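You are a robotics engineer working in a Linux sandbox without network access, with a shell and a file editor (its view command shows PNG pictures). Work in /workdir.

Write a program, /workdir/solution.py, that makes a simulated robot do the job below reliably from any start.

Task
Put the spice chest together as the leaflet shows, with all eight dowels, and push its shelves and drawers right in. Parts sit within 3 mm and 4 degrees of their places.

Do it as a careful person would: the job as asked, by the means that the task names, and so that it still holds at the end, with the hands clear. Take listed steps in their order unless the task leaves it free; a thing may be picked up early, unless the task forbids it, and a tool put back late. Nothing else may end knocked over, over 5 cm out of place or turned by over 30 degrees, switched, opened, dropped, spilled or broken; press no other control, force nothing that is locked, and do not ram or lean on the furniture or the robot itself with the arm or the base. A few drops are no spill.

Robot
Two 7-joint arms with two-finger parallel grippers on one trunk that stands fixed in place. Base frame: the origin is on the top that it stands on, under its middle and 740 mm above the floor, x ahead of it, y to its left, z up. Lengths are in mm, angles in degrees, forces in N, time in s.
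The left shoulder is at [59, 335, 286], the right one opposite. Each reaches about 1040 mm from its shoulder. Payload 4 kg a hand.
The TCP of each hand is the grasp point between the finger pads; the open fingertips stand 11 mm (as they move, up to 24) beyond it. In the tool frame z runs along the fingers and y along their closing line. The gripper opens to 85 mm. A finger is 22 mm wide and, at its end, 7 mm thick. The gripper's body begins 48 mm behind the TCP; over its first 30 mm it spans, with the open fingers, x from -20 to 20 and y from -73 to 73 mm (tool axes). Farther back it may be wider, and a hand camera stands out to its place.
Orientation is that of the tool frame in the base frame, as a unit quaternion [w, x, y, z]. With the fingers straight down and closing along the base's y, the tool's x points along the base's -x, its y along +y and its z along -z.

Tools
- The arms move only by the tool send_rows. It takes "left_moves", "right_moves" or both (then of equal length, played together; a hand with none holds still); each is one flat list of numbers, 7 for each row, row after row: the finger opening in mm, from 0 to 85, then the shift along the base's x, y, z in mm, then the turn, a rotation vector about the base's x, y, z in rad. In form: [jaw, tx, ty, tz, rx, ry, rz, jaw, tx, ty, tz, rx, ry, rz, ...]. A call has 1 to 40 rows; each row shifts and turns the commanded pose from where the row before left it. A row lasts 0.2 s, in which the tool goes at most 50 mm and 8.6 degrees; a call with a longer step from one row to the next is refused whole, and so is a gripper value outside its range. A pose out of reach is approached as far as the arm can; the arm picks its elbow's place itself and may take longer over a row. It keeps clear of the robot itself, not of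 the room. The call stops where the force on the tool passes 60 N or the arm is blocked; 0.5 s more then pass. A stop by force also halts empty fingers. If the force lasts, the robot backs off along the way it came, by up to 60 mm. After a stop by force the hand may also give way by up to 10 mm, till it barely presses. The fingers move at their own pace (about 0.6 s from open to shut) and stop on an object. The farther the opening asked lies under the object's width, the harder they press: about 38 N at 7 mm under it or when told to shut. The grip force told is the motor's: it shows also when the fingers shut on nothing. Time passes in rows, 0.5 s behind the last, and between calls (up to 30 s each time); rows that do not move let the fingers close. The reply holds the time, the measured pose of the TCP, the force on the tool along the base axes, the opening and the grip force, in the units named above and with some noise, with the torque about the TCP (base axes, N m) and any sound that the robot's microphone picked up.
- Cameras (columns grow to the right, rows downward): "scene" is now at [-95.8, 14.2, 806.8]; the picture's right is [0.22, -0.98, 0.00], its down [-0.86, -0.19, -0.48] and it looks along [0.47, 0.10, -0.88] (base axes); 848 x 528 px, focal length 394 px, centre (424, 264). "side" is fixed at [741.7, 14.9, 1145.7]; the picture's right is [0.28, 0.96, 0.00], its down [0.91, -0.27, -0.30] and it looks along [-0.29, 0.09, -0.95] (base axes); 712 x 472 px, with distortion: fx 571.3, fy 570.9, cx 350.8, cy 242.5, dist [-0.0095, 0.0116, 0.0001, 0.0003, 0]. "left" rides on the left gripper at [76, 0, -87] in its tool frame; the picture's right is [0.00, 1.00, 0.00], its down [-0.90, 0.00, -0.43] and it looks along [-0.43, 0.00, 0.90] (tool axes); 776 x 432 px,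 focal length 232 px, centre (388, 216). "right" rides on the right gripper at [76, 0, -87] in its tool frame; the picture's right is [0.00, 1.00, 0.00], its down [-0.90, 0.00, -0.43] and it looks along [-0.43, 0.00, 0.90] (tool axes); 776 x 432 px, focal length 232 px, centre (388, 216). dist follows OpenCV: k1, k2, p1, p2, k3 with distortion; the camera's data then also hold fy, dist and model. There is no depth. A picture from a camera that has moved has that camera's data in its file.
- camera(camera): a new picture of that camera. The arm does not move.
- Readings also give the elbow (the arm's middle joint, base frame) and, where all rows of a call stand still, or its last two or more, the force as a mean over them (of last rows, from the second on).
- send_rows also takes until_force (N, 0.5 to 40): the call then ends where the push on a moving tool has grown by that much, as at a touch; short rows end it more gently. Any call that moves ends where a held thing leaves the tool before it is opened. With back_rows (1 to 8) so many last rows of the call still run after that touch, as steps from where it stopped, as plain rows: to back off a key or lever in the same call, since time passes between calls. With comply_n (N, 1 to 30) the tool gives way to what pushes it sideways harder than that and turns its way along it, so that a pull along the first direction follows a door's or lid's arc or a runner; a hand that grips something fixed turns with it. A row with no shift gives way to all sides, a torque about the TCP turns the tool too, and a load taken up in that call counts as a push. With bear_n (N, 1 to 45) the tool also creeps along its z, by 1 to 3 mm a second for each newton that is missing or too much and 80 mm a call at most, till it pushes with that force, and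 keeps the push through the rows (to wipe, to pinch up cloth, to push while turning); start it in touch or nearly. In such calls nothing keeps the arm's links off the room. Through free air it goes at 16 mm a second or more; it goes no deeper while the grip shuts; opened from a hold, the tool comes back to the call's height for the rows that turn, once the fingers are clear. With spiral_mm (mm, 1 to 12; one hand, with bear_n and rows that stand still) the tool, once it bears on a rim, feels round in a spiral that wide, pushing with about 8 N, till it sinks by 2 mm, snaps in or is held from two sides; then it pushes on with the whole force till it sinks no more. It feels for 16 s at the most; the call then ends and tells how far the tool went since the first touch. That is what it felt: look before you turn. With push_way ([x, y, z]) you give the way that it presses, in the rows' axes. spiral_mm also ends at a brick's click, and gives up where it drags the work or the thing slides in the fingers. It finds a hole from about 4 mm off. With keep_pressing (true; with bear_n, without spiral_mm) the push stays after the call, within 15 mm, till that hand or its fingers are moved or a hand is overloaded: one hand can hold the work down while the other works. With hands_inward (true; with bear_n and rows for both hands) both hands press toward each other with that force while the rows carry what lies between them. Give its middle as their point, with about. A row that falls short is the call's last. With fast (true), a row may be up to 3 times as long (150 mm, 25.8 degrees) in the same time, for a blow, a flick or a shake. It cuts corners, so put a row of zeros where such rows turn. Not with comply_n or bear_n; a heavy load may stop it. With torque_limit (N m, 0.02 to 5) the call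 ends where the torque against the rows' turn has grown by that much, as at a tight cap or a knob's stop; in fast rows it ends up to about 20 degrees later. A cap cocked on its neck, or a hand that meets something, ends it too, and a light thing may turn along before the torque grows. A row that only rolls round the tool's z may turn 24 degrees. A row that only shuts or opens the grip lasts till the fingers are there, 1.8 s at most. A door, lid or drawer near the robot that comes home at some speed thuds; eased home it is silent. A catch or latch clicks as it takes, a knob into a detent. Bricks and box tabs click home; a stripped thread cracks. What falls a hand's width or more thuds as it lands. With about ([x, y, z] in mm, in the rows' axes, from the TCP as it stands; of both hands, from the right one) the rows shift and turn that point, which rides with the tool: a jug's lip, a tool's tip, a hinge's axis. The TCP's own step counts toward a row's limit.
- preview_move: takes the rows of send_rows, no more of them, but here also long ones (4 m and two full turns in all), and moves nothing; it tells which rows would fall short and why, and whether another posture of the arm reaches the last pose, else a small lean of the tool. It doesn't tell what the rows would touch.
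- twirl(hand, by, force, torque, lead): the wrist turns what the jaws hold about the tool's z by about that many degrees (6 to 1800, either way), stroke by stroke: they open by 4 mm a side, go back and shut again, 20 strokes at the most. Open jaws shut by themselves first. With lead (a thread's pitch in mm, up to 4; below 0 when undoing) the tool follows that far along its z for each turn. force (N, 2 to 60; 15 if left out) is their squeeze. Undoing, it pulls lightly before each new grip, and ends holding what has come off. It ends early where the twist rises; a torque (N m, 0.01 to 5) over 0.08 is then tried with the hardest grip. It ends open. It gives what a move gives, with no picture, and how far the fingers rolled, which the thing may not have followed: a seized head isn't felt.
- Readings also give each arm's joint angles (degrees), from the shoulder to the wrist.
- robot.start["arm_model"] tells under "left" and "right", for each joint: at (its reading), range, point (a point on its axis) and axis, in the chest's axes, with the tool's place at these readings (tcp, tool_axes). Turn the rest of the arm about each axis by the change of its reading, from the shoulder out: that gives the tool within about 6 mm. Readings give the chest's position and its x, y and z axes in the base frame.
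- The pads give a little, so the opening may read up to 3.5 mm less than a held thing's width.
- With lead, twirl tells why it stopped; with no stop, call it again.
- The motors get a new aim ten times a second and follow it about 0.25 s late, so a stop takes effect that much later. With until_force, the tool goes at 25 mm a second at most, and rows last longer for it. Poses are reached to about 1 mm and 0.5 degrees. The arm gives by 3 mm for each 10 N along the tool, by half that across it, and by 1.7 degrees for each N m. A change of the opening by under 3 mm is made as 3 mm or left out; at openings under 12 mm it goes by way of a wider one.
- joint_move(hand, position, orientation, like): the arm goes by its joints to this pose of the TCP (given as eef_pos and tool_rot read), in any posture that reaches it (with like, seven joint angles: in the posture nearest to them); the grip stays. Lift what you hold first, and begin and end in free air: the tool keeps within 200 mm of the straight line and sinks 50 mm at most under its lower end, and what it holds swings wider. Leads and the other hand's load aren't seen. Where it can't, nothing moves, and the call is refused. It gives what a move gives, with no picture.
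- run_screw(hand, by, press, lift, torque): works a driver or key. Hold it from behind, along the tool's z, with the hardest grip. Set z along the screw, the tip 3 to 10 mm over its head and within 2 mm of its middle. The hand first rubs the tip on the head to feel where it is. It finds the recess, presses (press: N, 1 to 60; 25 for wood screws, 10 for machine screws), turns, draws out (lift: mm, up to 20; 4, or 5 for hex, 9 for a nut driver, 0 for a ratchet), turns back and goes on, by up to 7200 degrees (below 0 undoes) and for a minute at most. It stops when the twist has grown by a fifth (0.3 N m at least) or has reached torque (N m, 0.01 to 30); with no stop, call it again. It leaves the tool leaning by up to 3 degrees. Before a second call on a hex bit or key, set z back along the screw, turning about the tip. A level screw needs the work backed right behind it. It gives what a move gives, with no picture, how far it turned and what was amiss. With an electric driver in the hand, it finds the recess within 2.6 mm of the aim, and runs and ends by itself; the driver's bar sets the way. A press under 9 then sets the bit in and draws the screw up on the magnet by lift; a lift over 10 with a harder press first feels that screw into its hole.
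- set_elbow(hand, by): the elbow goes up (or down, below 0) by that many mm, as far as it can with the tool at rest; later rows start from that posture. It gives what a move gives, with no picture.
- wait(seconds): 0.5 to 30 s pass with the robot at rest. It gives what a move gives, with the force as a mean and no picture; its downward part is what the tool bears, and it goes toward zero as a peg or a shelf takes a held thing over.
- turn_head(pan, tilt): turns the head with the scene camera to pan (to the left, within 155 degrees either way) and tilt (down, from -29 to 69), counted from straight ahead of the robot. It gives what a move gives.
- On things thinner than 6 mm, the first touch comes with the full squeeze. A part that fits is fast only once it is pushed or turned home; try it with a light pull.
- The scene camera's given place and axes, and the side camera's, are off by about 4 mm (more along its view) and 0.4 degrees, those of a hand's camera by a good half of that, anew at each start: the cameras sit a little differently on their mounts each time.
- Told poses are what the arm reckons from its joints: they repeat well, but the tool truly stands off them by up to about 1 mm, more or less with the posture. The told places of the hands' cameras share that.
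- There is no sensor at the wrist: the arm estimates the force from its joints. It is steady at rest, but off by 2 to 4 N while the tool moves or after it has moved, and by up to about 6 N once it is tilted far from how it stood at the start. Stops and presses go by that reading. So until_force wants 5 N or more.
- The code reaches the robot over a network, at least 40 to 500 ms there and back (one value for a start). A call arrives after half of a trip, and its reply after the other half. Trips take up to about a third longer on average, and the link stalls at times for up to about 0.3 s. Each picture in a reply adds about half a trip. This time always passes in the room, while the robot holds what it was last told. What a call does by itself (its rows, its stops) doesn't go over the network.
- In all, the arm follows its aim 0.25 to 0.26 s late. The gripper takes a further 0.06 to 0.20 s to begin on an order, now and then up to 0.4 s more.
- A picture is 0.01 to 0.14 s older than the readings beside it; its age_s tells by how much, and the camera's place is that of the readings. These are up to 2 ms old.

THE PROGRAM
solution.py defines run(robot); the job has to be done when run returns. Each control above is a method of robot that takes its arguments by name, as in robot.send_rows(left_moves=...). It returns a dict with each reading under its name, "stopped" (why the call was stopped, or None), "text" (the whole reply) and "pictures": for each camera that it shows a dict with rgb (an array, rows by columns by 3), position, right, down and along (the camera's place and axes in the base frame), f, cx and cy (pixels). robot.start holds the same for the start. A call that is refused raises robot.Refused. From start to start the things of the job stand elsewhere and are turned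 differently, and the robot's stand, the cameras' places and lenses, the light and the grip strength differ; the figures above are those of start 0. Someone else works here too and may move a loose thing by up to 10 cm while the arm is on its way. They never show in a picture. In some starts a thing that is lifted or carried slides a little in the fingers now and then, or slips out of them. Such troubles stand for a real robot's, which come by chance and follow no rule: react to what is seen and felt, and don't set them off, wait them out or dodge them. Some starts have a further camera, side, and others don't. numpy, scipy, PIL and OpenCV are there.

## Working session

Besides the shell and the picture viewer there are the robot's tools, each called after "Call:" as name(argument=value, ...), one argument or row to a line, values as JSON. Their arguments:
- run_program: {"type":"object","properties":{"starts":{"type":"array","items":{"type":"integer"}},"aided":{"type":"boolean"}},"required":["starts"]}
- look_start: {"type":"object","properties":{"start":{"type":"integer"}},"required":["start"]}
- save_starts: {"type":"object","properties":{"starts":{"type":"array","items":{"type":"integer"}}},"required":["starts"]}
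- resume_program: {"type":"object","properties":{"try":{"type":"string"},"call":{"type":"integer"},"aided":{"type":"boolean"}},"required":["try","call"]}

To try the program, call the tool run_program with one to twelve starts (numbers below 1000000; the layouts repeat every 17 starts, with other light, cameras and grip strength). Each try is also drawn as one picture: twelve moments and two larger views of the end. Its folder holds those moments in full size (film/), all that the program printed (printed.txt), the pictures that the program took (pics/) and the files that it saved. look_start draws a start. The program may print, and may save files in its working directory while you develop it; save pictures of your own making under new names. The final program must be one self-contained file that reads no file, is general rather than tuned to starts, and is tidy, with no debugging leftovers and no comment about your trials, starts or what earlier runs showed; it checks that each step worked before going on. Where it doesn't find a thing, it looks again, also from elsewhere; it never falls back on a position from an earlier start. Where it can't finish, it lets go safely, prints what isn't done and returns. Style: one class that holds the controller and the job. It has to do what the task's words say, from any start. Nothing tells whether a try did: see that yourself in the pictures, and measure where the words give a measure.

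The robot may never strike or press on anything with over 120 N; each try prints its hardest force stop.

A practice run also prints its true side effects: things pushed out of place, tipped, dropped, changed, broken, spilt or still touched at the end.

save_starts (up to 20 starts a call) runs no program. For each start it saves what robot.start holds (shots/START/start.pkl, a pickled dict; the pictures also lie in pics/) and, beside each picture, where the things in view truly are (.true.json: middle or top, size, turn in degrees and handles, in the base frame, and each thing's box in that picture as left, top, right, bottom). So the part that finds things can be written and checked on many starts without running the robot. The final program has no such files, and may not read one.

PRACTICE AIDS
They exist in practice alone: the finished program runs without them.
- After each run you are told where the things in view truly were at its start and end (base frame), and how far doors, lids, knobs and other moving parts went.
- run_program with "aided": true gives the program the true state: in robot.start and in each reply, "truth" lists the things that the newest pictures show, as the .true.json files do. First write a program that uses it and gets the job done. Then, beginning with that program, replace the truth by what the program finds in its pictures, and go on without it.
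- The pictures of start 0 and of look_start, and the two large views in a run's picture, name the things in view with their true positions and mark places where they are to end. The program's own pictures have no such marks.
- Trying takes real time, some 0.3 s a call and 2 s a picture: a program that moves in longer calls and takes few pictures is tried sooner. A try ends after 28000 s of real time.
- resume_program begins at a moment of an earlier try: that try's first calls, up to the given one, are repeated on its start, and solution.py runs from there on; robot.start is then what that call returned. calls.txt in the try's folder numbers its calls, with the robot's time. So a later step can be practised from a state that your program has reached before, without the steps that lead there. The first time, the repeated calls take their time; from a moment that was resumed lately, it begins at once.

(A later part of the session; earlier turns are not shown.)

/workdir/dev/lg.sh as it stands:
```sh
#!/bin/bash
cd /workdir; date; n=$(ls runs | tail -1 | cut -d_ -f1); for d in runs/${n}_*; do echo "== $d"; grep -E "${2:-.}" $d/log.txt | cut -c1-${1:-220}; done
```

Call:
run_program(
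  starts=[35,38,39,42],
  aided=true,
)

```text
start 35: the program ran to its end; ended at 955 s after 758 calls; force stops 0; side effects: none; picture: runs/020_start35/film.png
truly, at the start (base frame, mm): chest plinth middle [413.0, 121.0, 13.0], turned 66.0 degrees; chest side middle [265.0, -74.0, 82.0], turned 40.0 degrees; chest side middle [320.0, -27.0, 82.0], turned -140.0 degrees; chest back middle [131.0, -182.0, 82.0], turned 44.0 degrees; chest shelf middle [214.0, -268.0, 62.0], turned 44.0 degrees; chest shelf middle [174.0, -226.0, 62.0], turned 44.0 degrees; fluted dowel middle [423.0, -183.0, 26.0], turned 53.0 degrees; fluted dowel middle [445.0, -154.0, 26.0], turned 53.0 degrees; fluted dowel middle [467.0, -125.0, 26.0], turned 53.0 degrees; fluted dowel middle [488.0, -96.0, 26.0], turned 53.0 degrees; fluted dowel middle [388.0, -156.0, 26.0], turned 53.0 degrees; fluted dowel middle [410.0, -127.0, 26.0], turned 53.0 degrees; fluted dowel middle [431.0, -99.0, 26.0], turned 53.0 degrees; fluted dowel middle [453.0, -70.0, 26.0], turned 53.0 degrees; chest top middle [684.0, 416.0, 27.0], turned 61.0 degrees; spice drawer middle [786.0, 210.0, 21.0], turned -57.0 degrees
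truly, at the end (base frame, mm): chest plinth middle [424.0, 81.0, 13.0], turned 43.0 degrees; chest side middle [372.0, 34.0, 100.0], turned 43.0 degrees; chest side middle [473.0, 130.0, 100.0], turned -137.0 degrees; chest back middle [387.0, 119.0, 100.0], turned 44.0 degrees; chest shelf middle [426.0, 78.0, 74.0], turned -137.0 degrees; chest shelf middle [426.0, 78.0, 126.0], turned -136.0 degrees; fluted dowel middle [397.0, 8.0, 28.0], turned 44.0 degrees; chest top middle [423.0, 81.0, 201.0], turned 43.0 degrees; spice drawer middle [433.0, 72.0, 47.0], turned 43.0 degrees; spice drawer middle [432.0, 72.0, 99.0], turned 43.0 degrees; spice drawer middle [433.0, 72.0, 151.0], turned 44.0 degrees; dowel block middle [437.0, -127.0, 10.0], turned 52.0 degrees; side rack middle [293.0, -51.0, 15.0], turned 40.0 degrees; spice chest leaflet middle [467.0, 506.0, 133.0], turned 45.0 degrees; panel rack middle [174.0, -226.0, 14.0], turned 44.0 degrees
FAILED ValueError('min() iterable argument is empty')

start 38: the program ran to its end; ended at 1011 s after 772 calls; force stops 0; side effects: none; picture: runs/020_start38/film.png
truly, at the start (base frame, mm): chest plinth middle [454.0, 77.0, 13.0], turned 117.0 degrees; chest side middle [231.0, -35.0, 82.0], turned 41.0 degrees; chest side middle [286.0, 12.0, 82.0], turned -139.0 degrees; chest back middle [140.0, -142.0, 82.0], turned 43.0 degrees; chest shelf middle [222.0, -230.0, 62.0], turned 43.0 degrees; chest shelf middle [182.0, -187.0, 62.0], turned 43.0 degrees; fluted dowel middle [357.0, -185.0, 26.0], turned 54.0 degrees; fluted dowel middle [378.0, -156.0, 26.0], turned 54.0 degrees; fluted dowel middle [399.0, -127.0, 26.0], turned 54.0 degrees; fluted dowel middle [420.0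, -98.0, 26.0], turned 54.0 degrees; fluted dowel middle [322.0, -160.0, 26.0], turned 54.0 degrees; fluted dowel middle [343.0, -130.0, 26.0], turned 54.0 degrees; fluted dowel middle [364.0, -101.0, 26.0], turned 54.0 degrees; fluted dowel middle [385.0, -72.0, 26.0], turned 54.0 degrees; chest top middle [666.0, 382.0, 27.0], turned 49.0 degrees; spice drawer middle [816.0, 272.0, 21.0], turned 34.0 degrees
truly, at the end (base frame, mm): chest plinth middle [466.0, 35.0, 13.0], turned -1.0 degrees; chest side middle [396.0, 37.0, 100.0], turned -1.0 degrees; chest side middle [536.0, 35.0, 100.0], turned 179.0 degrees; chest back middle [466.0, 87.0, 100.0], turned 179.0 degrees; chest shelf middle [465.0, 30.0, 74.0], turned -1.0 degrees; chest shelf middle [465.0, 30.0, 126.0], turned -1.0 degrees; fluted dowel middle [395.0, 0.0, 28.0], turned -60.0 degrees; fluted dowel middle [396.0, 62.0, 28.0], turned -60.0 degrees; fluted dowel middle [536.0, -1.0, 28.0], turned -13.0 degrees; fluted dowel middle [536.0, 61.0, 27.0], turned -79.0 degrees; fluted dowel middle [395.0, 1.0, 169.0], turned 75.0 degrees; fluted dowel middle [396.0, 63.0, 169.0], turned 89.0 degrees; fluted dowel middle [536.0, -1.0, 169.0], turned 59.0 degrees; fluted dowel middle [536.0, 61.0, 169.0], turned 104.0 degrees; chest top middle [466.0, 35.0, 201.0], turned -1.0 degrees; spice drawer middle [466.0, 21.0, 47.0], turned 0.0 degrees
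ALL DONE

start 39: the program ran to its end; ended at 1044 s after 735 calls; force stops 0; side effects: none; picture: runs/020_start39/film.png
truly, at the start (base frame, mm): chest plinth middle [422.0, 114.0, 13.0], turned 44.0 degrees; chest side middle [290.0, -55.0, 82.0], turned 53.0 degrees; chest side middle [333.0, 3.0, 82.0], turned -127.0 degrees; chest back middle [73.0, -108.0, 82.0], turned 34.0 degrees; chest shelf middle [140.0, -208.0, 62.0], turned 34.0 degrees; chest shelf middle [108.0, -159.0, 62.0], turned 34.0 degrees; fluted dowel middle [408.0, -235.0, 26.0], turned 52.0 degrees; fluted dowel middle [431.0, -206.0, 26.0], turned 52.0 degrees; fluted dowel middle [453.0, -178.0, 26.0], turned 52.0 degrees; fluted dowel middle [476.0, -150.0, 26.0], turned 52.0 degrees; fluted dowel middle [374.0, -207.0, 26.0], turned 52.0 degrees; fluted dowel middle [396.0, -179.0, 26.0], turned 52.0 degrees; fluted dowel middle [419.0, -151.0, 26.0], turned 52.0 degrees; fluted dowel middle [441.0, -123.0, 26.0], turned 52.0 degrees; chest top middle [656.0, 372.0, 27.0], turned 46.0 degrees; spice drawer middle [808.0, 267.0, 21.0], turned -14.0 degrees
truly, at the end (base frame, mm): chest plinth middle [340.0, 164.0, 13.0], turned 58.0 degrees; chest side middle [303.0, 106.0, 100.0], turned 58.0 degrees; chest side middle [377.0, 225.0, 100.0], turned -122.0 degrees; chest back middle [296.0, 192.0, 100.0], turned 58.0 degrees; chest shelf middle [344.0, 163.0, 74.0], turned -122.0 degrees; chest shelf middle [344.0, 163.0, 126.0], turned -122.0 degrees; fluted dowel middle [333.0, 87.0, 28.0], turned -15.0 degrees; fluted dowel middle [281.0, 119.0, 28.0], turned 134.0 degrees; fluted dowel middle [407.0, 206.0, 28.0], turned 59.0 degrees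; fluted dowel middle [354.0, 238.0, 28.0], turned 132.0 degrees; fluted dowel middle [333.0, 86.0, 170.0], turned 103.0 degrees; fluted dowel middle [281.0, 119.0, 170.0], turned 103.0 degrees; fluted dowel middle [407.0, 206.0, 169.0], turned 130.0 degrees; fluted dowel middle [355.0, 238.0, 169.0], turned 43.0 degrees; chest top middle [340.0, 164.0, 201.0], turned 58.0 degrees; spice drawer middle [352.0, 157.0, 47.0], turned 57.0 degrees
FAILED ValueError('min() iterable argument is empty')

start 42: the program ran to its end; ended at 1038 s after 720 calls; force stops 0; side effects: none; picture: runs/020_start42/film.png
truly, at the start (base frame, mm): chest plinth middle [536.0, 2.0, 13.0], turned -106.0 degrees; chest side middle [247.0, -12.0, 82.0], turned 79.0 degrees; chest side middle [261.0, 59.0, 82.0], turned -101.0 degrees; chest back middle [96.0, -153.0, 82.0], turned 50.0 degrees; chest shelf middle [188.0, -230.0, 62.0], turned 50.0 degrees; chest shelf middle [143.0, -192.0, 62.0], turned 50.0 degrees; fluted dowel middle [329.0, -202.0, 26.0], turned 26.0 degrees; fluted dowel middle [362.0, -186.0, 26.0], turned 26.0 degrees; fluted dowel middle [394.0, -170.0, 26.0], turned 26.0 degrees; fluted dowel middle [427.0, -155.0, 26.0], turned 26.0 degrees; fluted dowel middle [310.0, -162.0, 26.0], turned 26.0 degrees; fluted dowel middle [343.0, -146.0, 26.0], turned 26.0 degrees; fluted dowel middle [375.0, -131.0, 26.0], turned 26.0 degrees; fluted dowel middle [408.0, -115.0, 26.0], turned 26.0 degrees; chest top middle [712.0, 429.0, 27.0], turned 54.0 degrees; spice drawer middle [856.0, 298.0, 21.0], turned -126.0 degrees
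truly, at the end (base frame, mm): chest plinth middle [466.0, 28.0, 13.0], turned 11.0 degrees; chest side middle [397.0, 16.0, 100.0], turned 11.0 degrees; chest side middle [535.0, 44.0, 100.0], turned -168.0 degrees; chest back middle [455.0, 80.0, 100.0], turned -169.0 degrees; chest shelf middle [467.0, 24.0, 74.0], turned -169.0 degrees; chest shelf middle [466.0, 24.0, 126.0], turned -169.0 degrees; chest top middle [466.0, 29.0, 201.0], turned 12.0 degrees; spice drawer middle [469.0, 15.0, 47.0], turned 12.0 degrees; spice drawer middle [469.0, 15.0, 99.0], turned 12.0 degrees; spice drawer middle [469.0, 15.0, 151.0], turned 13.0 degrees; spice chest leaflet middle [447.0, 481.0, 133.0], turned 48.0 degrees
ALL DONE
```

```bash
cd /workdir && dev/lg.sh 170 'MISHAP|LOST|STOP|MOVED|review|cal |Unfinished|Error|REFUSED|tight|MARK (top|drawer .$)'
```

```text
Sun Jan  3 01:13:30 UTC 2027
== runs/020_start35
24@64    review stand 0.74 209 merit 1.11
37@94 cal left plinth 6 1.00 [ 0.44 -0.04 -3.63 -0.08 -0.14  0.32]
38@94    review stand 0.76 138 merit 1.13
51@124 cal right plinth 6 1.00 [-1.41 -1.27 -1.77  0.01  0.14 -0.03]
52@124    review stand 0.73 208 merit 1.10
91@162    review stand 0.73 209 merit 1.11
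127@197    review stand 0.72 209 merit 1.14
168@236    review stand 0.74 209 merit 1.12
203@270    review stand 0.73 209 merit 1.12
286@377    review drawer red 0.70 98 merit 0.94
315@416    review stand 0.76 145 merit 1.05
352@474    review stand 0.75 207 merit 1.15
391@533    review stand 0.76 208 merit 1.13
468@613    review stand 0.72 143 merit 1.04
544@683    review stand 0.73 143 merit 1.07
553@700 MARK top brought
585@726 MARK top
586@726    review stand 0.72 147 merit 1.00
640@798 MISHAP the drawer yellow does not go right in
641@798    review stand 0.77 208 merit 1.15
698@872 MISHAP the drawer green does not go right in
699@872    review stand 0.75 207 merit 1.14
757@955 MISHAP the drawer red does not go right in
758@955    review stand 0.77 207 merit 1.14
ValueError: min() iterable argument is empty
== runs/020_start38
24@64    review stand 0.73 217 merit 1.24
37@93 cal left plinth 6 0.99 [-3.77  0.71  5.23  0.09  0.    0.05]
38@93    review stand 0.80 137 merit 1.26
51@124 cal right plinth 6 1.00 [ 0.49 -1.03 -2.08  0.13  0.21 -0.05]
52@124    review stand 0.74 217 merit 1.25
93@171    review stand 0.79 150 merit 0.70
163@237    review top 0.79 198 merit 1.33
245@348    review stand 0.75 216 merit 1.24
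303@395    review stand 0.72 217 merit 1.26
370@490    review drawer red 0.54 258 merit 1.66
370@490    MOVED drawer red [-8.6   2.72  0.    0.    0.    0.75]
370@490    review stand 0.75 216 merit 1.28
407@540    review stand 0.75 216 merit 1.28
495@627    review top 0.79 210 merit 1.41
495@627    review stand 0.78 150 merit 1.22
536@667    review stand 0.78 148 merit 0.67
581@716    review stand 0.72 218 merit 1.29
591@739 MARK top brought
625@766 MARK top
662@828 MARK drawer 0
663@828    review stand 0.73 217 merit 1.28
717@922 MARK drawer 1
718@922    review stand 0.75 218 merit 1.28
771@1005 MARK drawer 2
== runs/020_start39
24@67    review stand 0.67 196 merit 1.26
37@98 cal left plinth 6 0.99 [ 0.1   2.87 -0.46 -0.2   0.05  0.1 ]
38@98    review stand 0.65 127 merit 1.02
51@131 cal right plinth 6 0.99 [-4.4   0.38  2.3   0.14  0.15  0.11]
52@131    review stand 0.66 197 merit 1.22
90@180    review stand 0.59 196 merit 1.24
127@221    review stand 0.60 196 merit 1.12
164@266    review stand 0.68 113 merit 1.10
198@303    review top 0.78 157 merit 1.25
198@303    review stand 0.67 122 merit 1.09
210@345    review stand 0.61 194 merit 1.14
244@385    review top 0.77 180 merit 1.38
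244@385    review stand 0.56 191 merit 1.03
280@420    review top 0.55 65 merit 0.71
280@420    review stand 0.67 202 merit 1.15
308@462    review stand 0.68 182 merit 0.77
350@530    review stand 0.67 191 merit 1.22
388@593    review stand 0.66 191 merit 1.24
426@642    review top 0.76 188 merit 1.46
426@642    review stand 0.66 155 merit 1.05
462@681    review top 0.79 150 merit 1.25
462@681    review stand 0.63 193 merit 1.21
469@693 LOST send_rows stopped in row 3 (left hand): the held thing left the tool; the commanded pose is now the measured one [('left', array([ 418., -152.,   86.])), ('r
469@693 MISHAP the dowel 5 has slipped out of the fingers
477@700    review stand 0.61 111 merit 0.67
513@739    review top 0.76 102 merit 0.79
513@739    review stand 0.69 192 merit 1.08
549@779    review stand 0.64 210 merit 1.12
558@794 MARK top brought
586@819 MARK top
587@819    review stand 0.66 214 merit 1.20
626@884 MARK drawer 0
627@884    review stand 0.69 193 merit 1.23
679@963 MISHAP the drawer yellow does not go right in
680@963    review stand 0.67 191 merit 1.20
734@1043 MARK drawer 1
735@1043    review stand 0.70 191 merit 1.20
ValueError: min() iterable argument is empty
== runs/020_start42
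24@67    review stand 0.73 217 merit 1.11
37@98 cal left plinth 6 0.99 [-1.02  0.33  0.87 -0.1   0.19 -0.02]
38@98    review stand 0.72 145 merit 0.72
51@130 cal right plinth 6 0.99 [ 1.99 -1.59 -3.3   0.18 -0.12 -0.1 ]
52@130    review stand 0.72 216 merit 1.05
86@175    review stand 0.78 143 merit 0.72
121@212    review stand 0.74 153 merit 0.78
158@251    review stand 0.69 142 merit 0.62
194@288    review stand 0.66 145 merit 0.66
206@326    review stand 0.76 129 merit 0.73
239@363    review stand 0.77 122 merit 0.86
272@402    review stand 0.69 216 merit 1.25
299@452    review stand 0.73 126 merit 1.10
337@511    review stand 0.72 219 merit 1.25
372@568    review stand 0.72 219 merit 1.24
373@568 REFUSED [ -6.7  49.9   1.2 126.8 -99.9  68.7 -93.2] [-15.6    0.99   0.58  92.08  -0.01  86.93   1.18]
414@618    review stand 0.77 120 merit 0.81
453@658    review stand 0.76 135 merit 1.14
495@702    review stand 0.76 140 merit 0.77
535@744    review stand 0.73 131 merit 0.77
544@761 MARK top brought
579@792 MARK top
580@792    review stand 0.73 128 merit 1.15
615@851 MARK drawer 0
616@851    review stand 0.76 218 merit 1.08
669@953 MARK drawer 1
670@953    review stand 0.76 217 merit 1.08
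719@1033 MARK drawer 2
```

```bash
cd /workdir && ls runs | tail -8 && wc -l src/*.py && dev/lg.sh 200 'drawer|out|pushed' | head -120
```

```text
017_start37
017_start41
018_start41
019_start34
020_start35
020_start38
020_start39
020_start42
  157 src/00_head.py
  141 src/10_arm.py
  229 src/20_see.py
  123 src/25_search.py
  262 src/30_move.py
  198 src/40_find.py
  206 src/45_site.py
   99 src/50_handle.py
  182 src/60_job.py
   86 src/70_run.py
 1683 total
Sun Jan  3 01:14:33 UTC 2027
== runs/020_start35
21@38    seek ['drawer red'] [1.37 0.94 0.82 0.89]
21@38    seek ['drawer yellow'] [1.6  0.99 0.95 1.1 ]
21@38    seek ['drawer green'] [1.64 1.09 1.07 0.83]
89@161    stands out -0.19193022206800947
125@196    stands out -0.7017833294766511
166@235    stands out -0.2285125045831755
201@269    stands out -0.5470451363832218
286@377    seek ['drawer red'] [0.94 0.8  0.48 0.65]
286@377    review drawer red 0.70 98 merit 0.94
346@469    out [  1.22 -64.46   0.39   1.36  -0.08   0.43]
348@473    pushed [-0.54 -0.31 -0.19  0.19 -0.22 -0.09] [ 1.8 -0.7  0.4]
351@474    out [-0.    0.21 -0.13  0.22  0.02 -0.09]
385@527    out [  1.05 -62.7    0.52   1.12  -0.12   1.32]
387@532    pushed [ 0.52 -0.76 -0.11 -0.2   0.1   0.02] [ 4.  -1.3 -0.3]
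390@533    out [-0.37  0.74 -0.11  0.01 -0.1   0.1 ]
429@578    stands out -0.7301314910475298
466@612    stands out -0.7394898906053982
505@648    stands out -1.3525104901138434
542@683    stands out -0.6470195916110697
584@725    stands out -0.5843324691427654
586@726 take drawer yellow left cost 4.1
589@733    sight drawer yellow left 0.68 205 [ 1.08  0.82  0.43 -0.03]
589@733    refine drawer yellow 0.76 205 [ 0.21  0.5  -0.39  0.39 -0.31 -0.03]
597@745 MARK drawer yellow brought
598@745    HELD off drawer yellow [-1.2 -1.3  0.9] yaw 0 tilt 0
611@766 push drawer yellow right cost 3.0 [ 0.46  0.8  -0.37] [ 0.87 -0.5   0.  ]
617@775    refine drawer yellow 0.52 145 [ 1.08  1.98 -0.08 -0.   -0.01  0.04]
617@775    out [  1.07 -63.67   2.27   0.63   0.08   0.06]
619@780    pushed [ 1.85 -0.64 -0.63 -0.2   0.07 -0.25] [ 4.9 -2.7  0.7]
622@781    refine drawer yellow 0.97 58 [-0.76 -4.61  0.22  0.04 -0.18 -0.72]
622@781    out [-0.76 -4.61  0.22  0.04 -0.18 -0.72]
624@784    pushed [ 1.98 -1.17 -0.43 -0.35  0.02 -0.03] [ 4.3 -2.2  0.5]
627@785    refine drawer yellow 0.95 62 [-0.61 -3.76  0.12  0.23 -0.15 -0.51]
627@785    out [-0.61 -3.76  0.12  0.23 -0.15 -0.51]
629@788    pushed [ 2.65 -1.76 -0.35 -0.29  0.02 -0.15] [ 4.7 -3.  -0.5]
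632@788    refine drawer yellow 0.92 62 [-0.43 -2.74  0.02  0.15  0.01 -0.25]
632@788    out [-0.43 -2.74  0.02  0.15  0.01 -0.25]
634@792    pushed [ 3.34 -2.4  -0.36 -0.18 -0.06 -0.48] [ 6.  -4.5  0.2]
637@793    refine drawer yellow 0.89 64 [-0.06 -1.52  0.06  0.38 -0.09  0.01]
637@793    out [-0.06 -1.52  0.06  0.38 -0.09  0.01]
639@797    pushed [ 3.4  -3.08 -0.19 -0.2   0.1  -0.53] [ 6.7 -4.7  1.2]
640@798 MISHAP the drawer yellow does not go right in
641@798 take drawer green left cost 8.3
644@806    sight drawer green left 0.74 209 [ 2.56  0.85  0.57 -0.34]
644@806    refine drawer green 0.85 210 [ 0.2   0.58 -0.38  0.46 -0.3   0.02]
652@817 MARK drawer green brought
653@817    HELD off drawer green [-1.3 -0.9  0.6] yaw 0 tilt 0
670@840 push drawer green right cost 3.0 [ 0.46  0.8  -0.37] [ 0.87 -0.5   0.  ]
675@849    refine drawer green 0.55 158 [ 0.66  1.42  0.07 -0.01  0.26  0.78]
675@849    out [  1.03 -64.     2.3    0.15  -0.07   0.24]
677@854    pushed [ 0.29 -0.33 -0.12 -0.04  0.15 -0.13] [ 2.4 -1.2  1.4]
680@855    refine drawer green 0.90 40 [-0.54 -6.42  0.13 -0.72  0.03 -0.46]
680@855    out [-0.54 -6.42  0.13 -0.72  0.03 -0.46]
682@858    pushed [ 1.45 -1.49 -0.19 -0.14  0.1  -0.05] [ 5.  -2.1  0.9]
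685@859    refine drawer green 1.00 32 [-0.25 -5.22  0.1  -0.52  0.12 -0.41]
685@859    out [-0.25 -5.22  0.1  -0.52  0.12 -0.41]
687@862    pushed [ 2.17 -1.36 -0.09 -0.21  0.16 -0.19] [ 3.2 -2.9  1.3]
690@863    refine drawer green 1.00 22 [ 0.36 -3.11 -0.05  0.21  0.24 -0.09]
690@863    out [ 0.36 -3.11 -0.05  0.21  0.24 -0.09]
692@867    pushed [ 2.58 -1.88 -0.36 -0.18 -0.03 -0.22] [ 5.2 -3.5 -0.7]
695@868    refine drawer green 1.00 25 [ 0.17 -3.68  0.08 -0.37  0.03  0.07]
695@868    out [ 0.17 -3.68  0.08 -0.37  0.03  0.07]
697@871    pushed [ 2.95 -2.98  0.12 -0.14  0.17 -0.18] [ 5.2 -4.5  0.6]
698@872 MISHAP the drawer green does not go right in
699@872 take drawer red left cost 9.1
702@885    sight drawer red left 0.81 208 [ 2.55  0.26  0.63 -0.25]
702@885    refine drawer red 0.83 208 [ 0.09  0.26 -0.18  0.25 -0.15 -0.1 ]
709@900 MARK drawer red brought
710@900    HELD off drawer red [-0.6 -0.7  0.7] yaw 1 tilt 0
728@924 push drawer red right cost 3.3 [ 0.41  0.71 -0.57] [ 0.87 -0.5   0.  ]
734@934    refine drawer red 0.67 134 [ 0.45 -1.95  0.01 -0.05  0.03 -0.97]
734@934    out [  0.3  -67.71   2.02   0.87  -0.25  -1.05]
736@938    pushed [-0.    0.51 -0.02 -0.04  0.15 -0.15] [ 1.4 -1.4  0. ]
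739@939    refine drawer red 0.89 40 [ 0.45 -2.38  0.33 -1.48  0.11  0.16]
739@939    out [ 0.45 -2.38  0.33 -1.48  0.11  0.16]
741@942    pushed [ 0.55 -0.7  -0.48 -0.29  0.07 -0.13] [ 3.7 -1.9 -0.5]
744@943    refine drawer red 0.94 41 [ 0.29 -3.28  0.35 -1.67  0.21 -0.21]
744@943    out [ 0.29 -3.28  0.35 -1.67  0.21 -0.21]
746@946    pushed [ 1.39 -0.54 -0.36 -0.14  0.13 -0.09] [ 4.7 -2.5  0.2]
749@947    refine drawer red 0.94 39 [ 0.3  -3.04  0.32 -1.56  0.1  -0.05]
749@947    out [ 0.3  -3.04  0.32 -1.56  0.1  -0.05]
751@950    pushed [ 1.86 -0.86  0.34 -0.17 -0.06 -0.29] [ 5.7 -2.4 -0.4]
754@951    refine drawer red 0.95 40 [ 0.42 -3.13  0.33 -1.56  0.18 -0.13]
754@951    out [ 0.42 -3.13  0.33 -1.56  0.18 -0.13]
756@954    pushed [ 1.99 -1.81  0.42 -0.27 -0.03 -0.2 ] [ 5.6 -4.4  1.1]
757@955 MISHAP the drawer red does not go right in
  File "solution.py", line 1650, in mount_drawer
== runs/020_start38
21@38    seek ['drawer red'] [1.46 1.12 0.94 0.98]
21@38    seek ['drawer yellow'] [1.49 0.95 0.92 1.07]
21@38    seek ['drawer green'] [1.39 0.95 0.87 0.78]
91@170    stands out -1.0300056613716357
128@205    stands out -0.7895563640443441
161@236    stands out -1.0387187252656922
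198@270    stands out -0.868284924484831
364@485    out [  0.47 -65.76  -0.29   1.46   0.04  -0.37]
366@489    pushed [-0.09  0.17  0.25 -0.09 -0.26 -0.03] [-2.1 -3.6 -0.9]
369@490    out [ 0.7   0.06  0.18  0.33  0.13 -0.6 ]
370@490    seek ['drawer red'] [1.66 1.24 0.95 0.9 ]
370@490    review drawer red 0.54 258 merit 1.66
370@490    MOVED drawer red [-8.6   2.72  0.    0.    0.    0.75]
401@535    out [ -1.13 -65.99  -0.05   1.16  -0.08  -0.4 ]
403@539    pushed [ 0.04 -0.06  0.32  0.06 -0.11 -0.04] [-1.8 -4.7 -2.8]
406@540    out [ 0.   -0.14 -0.04  0.61 -0.09  0.22]
452@588    stands out -1.7080799907866435
493@626    stands out -1.3308615769072958
534@666    stands out -1.0234793360652361
579@715    stands out 0.19206891734594933
624@765    stands out -0.19607294152822874
626@766 take drawer yellow left cost 5.5
629@774    sight drawer yellow left 0.67 159 [ 1.77 -0.66 -0.31 -0.  ]
629@774    refine drawer yellow 0.83 182 [ 0.13 -0.9   0.34 -0.23 -0.8   0.02]
637@789 MARK drawer yellow brought
638@789    HELD off drawer yellow [354.2 347.  157.7] yaw 35 tilt 0
651@809 push drawer yellow right cost 2.8 [ 0.    0.93 -0.37] [1. 0. 0.]
657@823    refine drawer yellow 0.71 208 [ 0.26 -2.69 -0.08  0.7  -0.25  0.03]
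657@823    out [ -0.91 -68.06  -0.69   0.19  -0.24   0.24]
659@828    pushed [ 0.23 -0.43 -0.09  0.06 -0.14 -0.01] [-1.6 -5.5 -1.5]
```

```bash
cd /workdir && cat src/00_head.py src/10_arm.py
```

```text
"""Puts the spice chest together with two arms and their hand cameras.

Lengths are in mm and angles in degrees; a pose is a 4 x 4 matrix in the base frame.
A part's own frame lies under its middle, with x across the chest, y to its back and z up.
"""
import itertools
import math

import cv2
import numpy as np
from scipy import fft, sparse
from scipy.spatial.transform import Rotation


def shift(x=0.0, y=0.0, z=0.0):
    pose = np.eye(4)
    pose[:3, 3] = x, y, z
    return pose


def turn(axis, angle):
    pose = np.eye(4)
    pose[:3, :3] = Rotation.from_euler(axis, angle, degrees=True).as_matrix()
    return pose


def nudge(step):
    """The pose of a shift and a rotation vector, given as six numbers."""
    pose = shift(*step[:3])
    pose[:3, :3] = Rotation.from_rotvec(step[3:6], degrees=True).as_matrix()
    return pose


def change(start, end):
    """The shift and the rotation vector from one pose to another, in the outer axes."""
    twist = Rotation.from_matrix(end[:3, :3] @ start[:3, :3].T).as_rotvec(degrees=True)
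    return np.r_[end[:3, 3] - start[:3, 3], twist]


def changed(pose, step):
    """The pose that such a change leads to."""
    return shift(*(pose[:3, 3] + step[:3])) @ nudge([0, 0, 0, *step[3:]]) @ shift(*-pose[:3, 3]) @ pose


def carry(pose, points):
    return np.asarray(points, float) @ pose[:3, :3].T + pose[:3, 3]


def heading(pose):
    return np.degrees(np.arctan2(pose[1, 0], pose[0, 0]))


def unit(vectors):
    return vectors / np.maximum(np.linalg.norm(vectors, axis=-1, keepdims=True), 1e-9)


def lattice(*axes):
    return np.array(list(itertools.product(*axes)), float)


def tip(jaw):
    """How far the fingertips stand beyond the TCP at this opening."""
    return np.sqrt(57.15 ** 2 - (jaw / 2 - 5.4) ** 2) - 32.8


inverse = np.linalg.inv
HANDS = ('left', 'right')
DOWN = turn('y', 180)                       # fingers down, closing along y
UPPER_ARM, FOREARM, WRIST = 420.8, 314.4, 309.5
STIFFNESS = 1000.0                          # of each joint, N m per rad
SAG = 0.33                                  # what the tool gives besides, mm per N
PAD = 4.5                                   # radius of the balls that stand for the finger pads
BEVEL = 1.5                                 # of the shelves' edges
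CAMERA = np.array([76.0, 0, -87])           # a hand camera's place in the tool frame
SURE, LIKELY = 0.7, 0.5                     # shares of a thing's edges that a picture has to bear out

# Each kind of thing as boxes (x0, x1, y0, y1, z0, z1).
BOXES = {
    'plinth': [(-86, 86, -65, 65, 0, 26)],
    'side': [(-8, 8, -60, 60, 0, 148)],
    'back': [(-66.5, 66.5, -3, 3, 0, 147)],
    'shelf': [(-66.5, 66.5, -54, 54, 0, 8)],
    'top': [(-86, 86, -65, 65, 0, 18), (-70, 70, 16, 28, 18, 54)],
    'drawer': [(-61, 61, -54, -42, 0, 43), (-60.5, -54.5, -42, 54, 0, 41), (54.5, 60.5, -42, 54, 0, 41),
               (-54.5, 54.5, 48, 54, 0, 41), (-54.5, 54.5, -42, 48, 0, 5), (-6, 6, -72, -54, 15, 27)],
    'dowel': [(-4, 4, -4, 4, 0, 35)],
    'block': [(-72, 72, -40, 40, 0, 20)],
    'siderack': [(-65, 65, -65, 65, 0, 30)],
    'shelfrack': [(-70, 70, -80, 80, 0, 28)],
    'leaflet': [(-210, 210, 0, 3, 0, 300)],
    'stand': [(-210, 210, 0, 190, 0, 4)],
    'foot': [(-110, 55, -40, 40, 0, 115)],
    'pole': [(-24, 24, -18, 18, 0, 800)],
}
HOLES = {'plinth': lattice((-70, 70), (-35, 27), (26,)), 'side': lattice((0,), (-36, 26), (148,))}
DEPTHS = {'plinth': 16, 'side': 22, 'block': 12}                   # of the holes for the dowels
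DRAWERS = ('drawer red', 'drawer yellow', 'drawer green')          # from the bottom up, as in the leaflet

# What stands together at the start: each member's pose in the frame of its group.
GROUPS = {
    'plinth': {'plinth': shift()},
    'top': {'top': shift()},
    **{name: {name: shift()} for name in DRAWERS},
    'block': {'block': shift(), **{f'dowel {i}': shift(x, y, 8) for i, (x, y) in
                                   enumerate(lattice((-54, -18, 18, 54), (-22, 22)))}},
    'siderack': {'siderack': shift(), 'side left': shift(-36, 0, 8), 'side right': shift(36, 0, 8)},
    'shelfrack': {'shelfrack': shift(), 'back': shift(0, 58, 8) @ turn('x', -3),
                  'shelf 0': shift(0, -62, 62) @ turn('x', -90), 'shelf 1': shift(0, -4, 62) @ turn('x', -90)},
    'stand': {'stand': shift(), 'leaflet': turn('x', -30)},
}
FIXED = {'foot': shift(), 'pole': shift(-10, 0, 100) @ turn('y', -12)}

# Each part's place in the chest, whose frame is the plinth's.
PLACES = {
    'side left': shift(-70, 1, 26), 'side right': shift(70, 1, 26), 'back': shift(0, 52.3, 26),
    'shelf 0': shift(0, -5, 70), 'shelf 1': shift(0, -5, 122), 'top': shift(0, 0, 174),
    **{name: shift(0, -5, 26 + 52 * level) for level, name in enumerate(DRAWERS)},
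}
# How each kind of part is handled: the poses in which it looks the same, the tool's poses on it, the width that
# the fingers close on, their opening before that, and how far it is lifted to be free.
BOTH_WAYS = (shift(), turn('z', 180))
HANDLING = {
    'plinth': dict(alike=[shift()], width=70, jaw=85, lift=30,
                   grips=[shift(x, -4, 44.5) @ way @ DOWN for x in (-70, 70) for way in BOTH_WAYS]),
    'dowel': dict(alike=[turn('z', yaw) for yaw in range(0, 360, 15)], grips=[shift(z=38.3) @ DOWN],
                  width=8, jaw=22, lift=40),
    'side': dict(alike=[shift()], width=16, jaw=34, lift=35,
                 grips=[shift(0, -5, 140) @ turn('x', tilt) @ turn('z', 90) @ way @ DOWN
                        for tilt in (0, 20, -20) for way in BOTH_WAYS]),
    'back': dict(alike=BOTH_WAYS, width=6, jaw=26, lift=35,
                 grips=[shift(z=140) @ turn('y', tilt) @ DOWN for tilt in (0, 20, -20)]),
    'shelf': dict(alike=[shift(), shift(z=8) @ turn('y', 180)], width=8, jaw=26, lift=35,
                  grips=[shift(way * x, y, 4) @ turn('x', 90) @ turn('y', way * skew) @ DOWN for way in (1, -1)
                         for skew, x, y in ((0, 0, -48), (18, 0, -48), (36, 0, -48), (54, 15, -48), (72, 42, -45),
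                                            (90, 52, -40))][1:]),
    'top': dict(alike=[shift()], width=12, jaw=32, lift=30,
                grips=[shift(0, 22, 45 + abs(tilt) / 10) @ turn('y', tilt) @ way @ DOWN
                       for tilt in (0, 20, -20, 40, -40) for way in BOTH_WAYS]),
    'drawer': dict(alike=[shift()], width=6, jaw=26, lift=30,
                   grips=[shift(x, y, 21) @ turn('x', tilt) @ turn('z', 90) @ way @ DOWN @ shift(z=-22)
                          for tilt, y in ((12, -20), (28, -9), (45, 4)) for x in (-57.5, 57.5) for way in BOTH_WAYS],
                   others=[wall @ shift(0, np.sign(tilt) * 6, 21) @ turn('x', tilt) @ turn('z', 90) @ way @ DOWN @ shift(z=-22)
                           for tilt in (0, 25, -25, 45, -45) for way in BOTH_WAYS
                           for wall in (shift(-57.5, 3), shift(57.5, 3), shift(0, 51) @ turn('z', 90))]),
}
# For what slides in: the middle of its leading edge, with z along its way, the length of that way, how much of it
# is done in the grip, its half width and that of its opening.
SLIDING = {
    'back': dict(lead=turn('x', 180), way=148, held=148, half=66.5, wall=67),
    'shelf': dict(lead=shift(0, 54, 4) @ turn('x', -90), way=108, held=42, half=66.5, wall=67),
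    'drawer': dict(lead=shift(0, 54, 20.5) @ turn('x', -90), way=108, held=42, half=60.5, wall=62),
}
SINK = np.array([0, 0, -1.0])
# Steps (shifts and turns) by which a thing may be off: on the table, and between the fingers.
SHOVES = lattice(range(-24, 25, 3), range(-24, 25, 3), (0,), (0,), (0,), np.linspace(-9, 9, 13))
SLIPS = lattice(range(-10, 11, 2), (0,), range(-10, 15, 2), (0,), np.linspace(-12, 12, 17), (0,))
LYING = shift(z=4) @ turn('y', 90) @ shift(z=-17.5)                # a dowel that has fallen over


class Unfinished(Exception):
    """A step of the job did not work."""


class SpiceChest:
    """The controller of both arms and the job that they do."""

    def __init__(self, robot):
        self.robot = robot
        self.state = robot.start
        self.arms = {hand: self.read_arm(hand) for hand in HANDS}
        for hand, arm in self.arms.items():
            tool, points, axes = self.chain(hand, np.zeros((1, 7)))
            arm.update(sign=np.sign(axes[0].sum(1)), upright=tool[0, :3, :3], shoulder=points[0, 1])
        self.aim = {hand: self.tool(hand) for hand in HANDS}
        self.jaw = dict.fromkeys(HANDS, 85.0)
        self.mount = {source: np.zeros(6) for source in (*HANDS, 'scene')}
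        self.where = dict(FIXED)
        self.group = {}
        self.origin = {}
        self.astray = set()
        self.held = dict.fromkeys(HANDS)
        self.outlines = {kind: self.outline(kind) for kind in BOXES}

    # ------------------------------------------------------------------ the arms' geometry

    def read_arm(self, hand):
        model = self.state['arm_model'][hand]
        trunk = np.array(self.state['chest position'])
        axis = unit(np.array(model['axis'], float))
        tool = shift(*(model['tcp'] + trunk))
        tool[:3, :3] = Rotation.from_matrix(np.transpose(model['tool_axes'])).as_matrix()
        return dict(at=np.array(model['at']), point=model['point'] + trunk, axis=axis, tool=tool,
                    range=np.array(model['range']), cross=np.cross(np.eye(3)[None], axis[:, None]))

    def joints(self, hand):
        return np.array(self.state[hand + '_joint angles'], float)

    def tool(self, hand):
        w, x, y, z = self.state[hand + '_tool_rot']
        pose = shift(*self.state[hand + '_eef_pos'])
        pose[:3, :3] = Rotation.from_quat([x, y, z, w]).as_matrix()
        return pose

    def force(self, hand):
        return np.array(self.state[hand + '_wrist_force'], float)

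    def chain(self, hand, postures):
        """The tool's poses, the joints' places and the joints' axes for many postures."""
        arm = self.arms[hand]
        angle = np.radians(postures - arm['at'])[:, :, None, None]
        turns = np.eye(3) + np.sin(angle) * arm['cross'] + (1 - np.cos(angle)) * (arm['cross'] @ arm['cross'])
        poses = np.tile(np.eye(4), (len(postures), 1, 1))
        rotation, offset = poses[:, :3, :3].copy(), 0
        points, axes = np.empty((2, len(postures), 7, 3))
        for i in range(7):
            points[:, i] = rotation @ arm['point'][i] + offset
            axes[:, i] = rotation @ arm['axis'][i]
            rotation = rotation @ turns[:, i]
            offset = points[:, i] - rotation @ arm['point'][i]
        poses[:, :3, :3], poses[:, :3, 3] = rotation, offset
        return poses @ arm['tool'], points, axes

    @staticmethod
    def jacobian(poses, points, axes):
        """Per joint, the tool's motion in m and rad for one rad."""
        return np.concatenate([np.cross(axes, poses[:, None, :3, 3] - points) / 1000, axes], 2)

    def follow(self, hand, postures, goals, rounds=3):
        """The postures that the least joint motion leads to at the goals, and what they miss by."""
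        for left in range(rounds, -1, -1):
            poses, points, axes = self.chain(hand, postures)
            miss = np.c_[(goals[:, :3, 3] - poses[:, :3, 3]) / 1000,
                         np.cross(poses[:, :3, :3], goals[:, :3, :3], axis=1).sum(2) / 2]
            if not left:
                return postures, 1000 * np.linalg.norm(miss, axis=1)
            motion = self.jacobian(poses, points, axes)
            pull = np.linalg.solve(motion.transpose(0, 2, 1) @ motion + 1e-6 * np.eye(6), miss[..., None])
            postures = postures + np.clip(np.degrees(motion @ pull)[..., 0], -25, 25)

    def postures(self, hand, goals, swivel, bend):
        """Postures for the goals, with the elbow swung from upright and the wrist bent one way."""
        arm = self.arms[hand]
        wrist = goals[:, :3, 3] - WRIST * goals[:, :3, 2] - arm['shoulder']
        span = np.clip(np.linalg.norm(wrist, axis=1, keepdims=True), 150, UPPER_ARM + FOREARM - 2)
        out = unit(wrist)
        aside = unit(np.cross([0, 0, 1.0], out))
        along = (UPPER_ARM ** 2 - FOREARM ** 2 + span ** 2) / (2 * span)
        swing = np.radians(swivel)[:, None]
        elbow = out * along + np.sqrt(UPPER_ARM ** 2 - along ** 2) * (
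            np.cross(out, aside) * np.cos(swing) + aside * np.sin(swing))
        lean = np.where((elbow[:, :2] * out[:, :2]).sum(1) < 0, -1, 1)
        first = np.c_[np.arctan2(lean * elbow[:, 1], lean * elbow[:, 0]), lean * np.arccos(elbow[:, 2] / UPPER_ARM)]
        upper = Rotation.from_euler('ZY', first)
        fore = unit(upper.inv().apply(out * span - elbow))
        second = np.c_[np.arctan2(fore[:, 1], fore[:, 0]), np.arccos(fore[:, 2])]
        rest = (upper * Rotation.from_euler('ZY', second)).inv().as_matrix() @ goals[:, :3, :3] @ arm['upright'].T
        third = np.c_[np.arctan2(bend * rest[:, 1, 2], bend * rest[:, 0, 2]),
                      bend * np.arccos(np.clip(rest[:, 2, 2], -1, 1)),
                      np.arctan2(bend * rest[:, 2, 1], -bend * rest[:, 2, 0])]
        return self.follow(hand, np.degrees(np.c_[first, second, third]) * arm['sign'], goals)

    @staticmethod
    def hand_balls(jaw):
        """The gripper and the wrist as balls (x, y, z, radius) in the tool frame."""
        end, half = tip(jaw), jaw / 2
        finger = [(x, half + 3.5, end - z, PAD) for x in (-7, 0, 7) for z in (4, 11, 18, 25, 32)]
        crank = np.radians(39 - 0.54 * jaw)
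        root, pivot = np.array([half + 7.8, end - 45]), np.array([30.6, -83.5])
        heel, knuckle = root + (17.9, -6.5), pivot + 31.7 * np.array([np.cos(crank), np.sin(crank)])
        links = [root + (1, 6), (root + heel) / 2, *np.linspace(heel, knuckle, 5), (knuckle + pivot) / 2]
        finger += [(x, y, z, 8) for x in (-7, 7) for y, z in links]
        finger += [(x, y, z, 8) for x in (-12, 12) for y, z in np.linspace(root, (13.2, -77.5), 5)[:3]]
        body = [(0, -15, -66, 22), (0, 15, -66, 22), (0, 0, -110, 38), (0, 0, -135, 40)]
        body += [(0, 0, z, 46) for z in range(-170, -311, -35)]
        body += [(52, y, -165, 26) for y in (-22, 0, 22)] + [(48, 0, -112, 22), (81, 0, -99, 27)]
        return np.array(finger + [(x, -y, z, r) for x, y, z, r in finger] + body, float)

    def balls(self, hand, postures, extra):
        """The arm's links, followed by balls that ride on the tool, for many postures."""
        poses, points, _ = self.chain(hand, postures)
        links = []
        for start, end, count, radius in ((1, 3, 9, 54), (3, 5, 8, 48)):
            share = np.linspace(0.3 if start == 1 else 0.1, 1, count)[:, None]
            centres = points[:, None, start] * (1 - share) + points[:, None, end] * share
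            links.append(np.concatenate([centres, np.full((len(postures), count, 1), radius)], 2))
        riding = extra[:, :3] @ poses[:, :3, :3].transpose(0, 2, 1) + poses[:, None, :3, 3]
        radii = np.broadcast_to(extra[:, 3:], (len(postures), len(extra), 1))
        return np.concatenate(links + [np.concatenate([riding, radii], 2)], 1)

    def column(self, hand):
        """The arm's foot, up to its shoulder, as balls."""
        x, y, _ = self.arms[hand]['point'][0]
        return np.array([(x, y, z, 52) for z in range(20, 301, 40)], float)

    def body(self, hand):
        """The whole arm as it stands now, as balls."""
        arm = self.balls(hand, self.joints(hand)[None], self.hand_balls(self.state[hand + '_opening']))[0]
        return np.r_[self.column(hand), arm]
```

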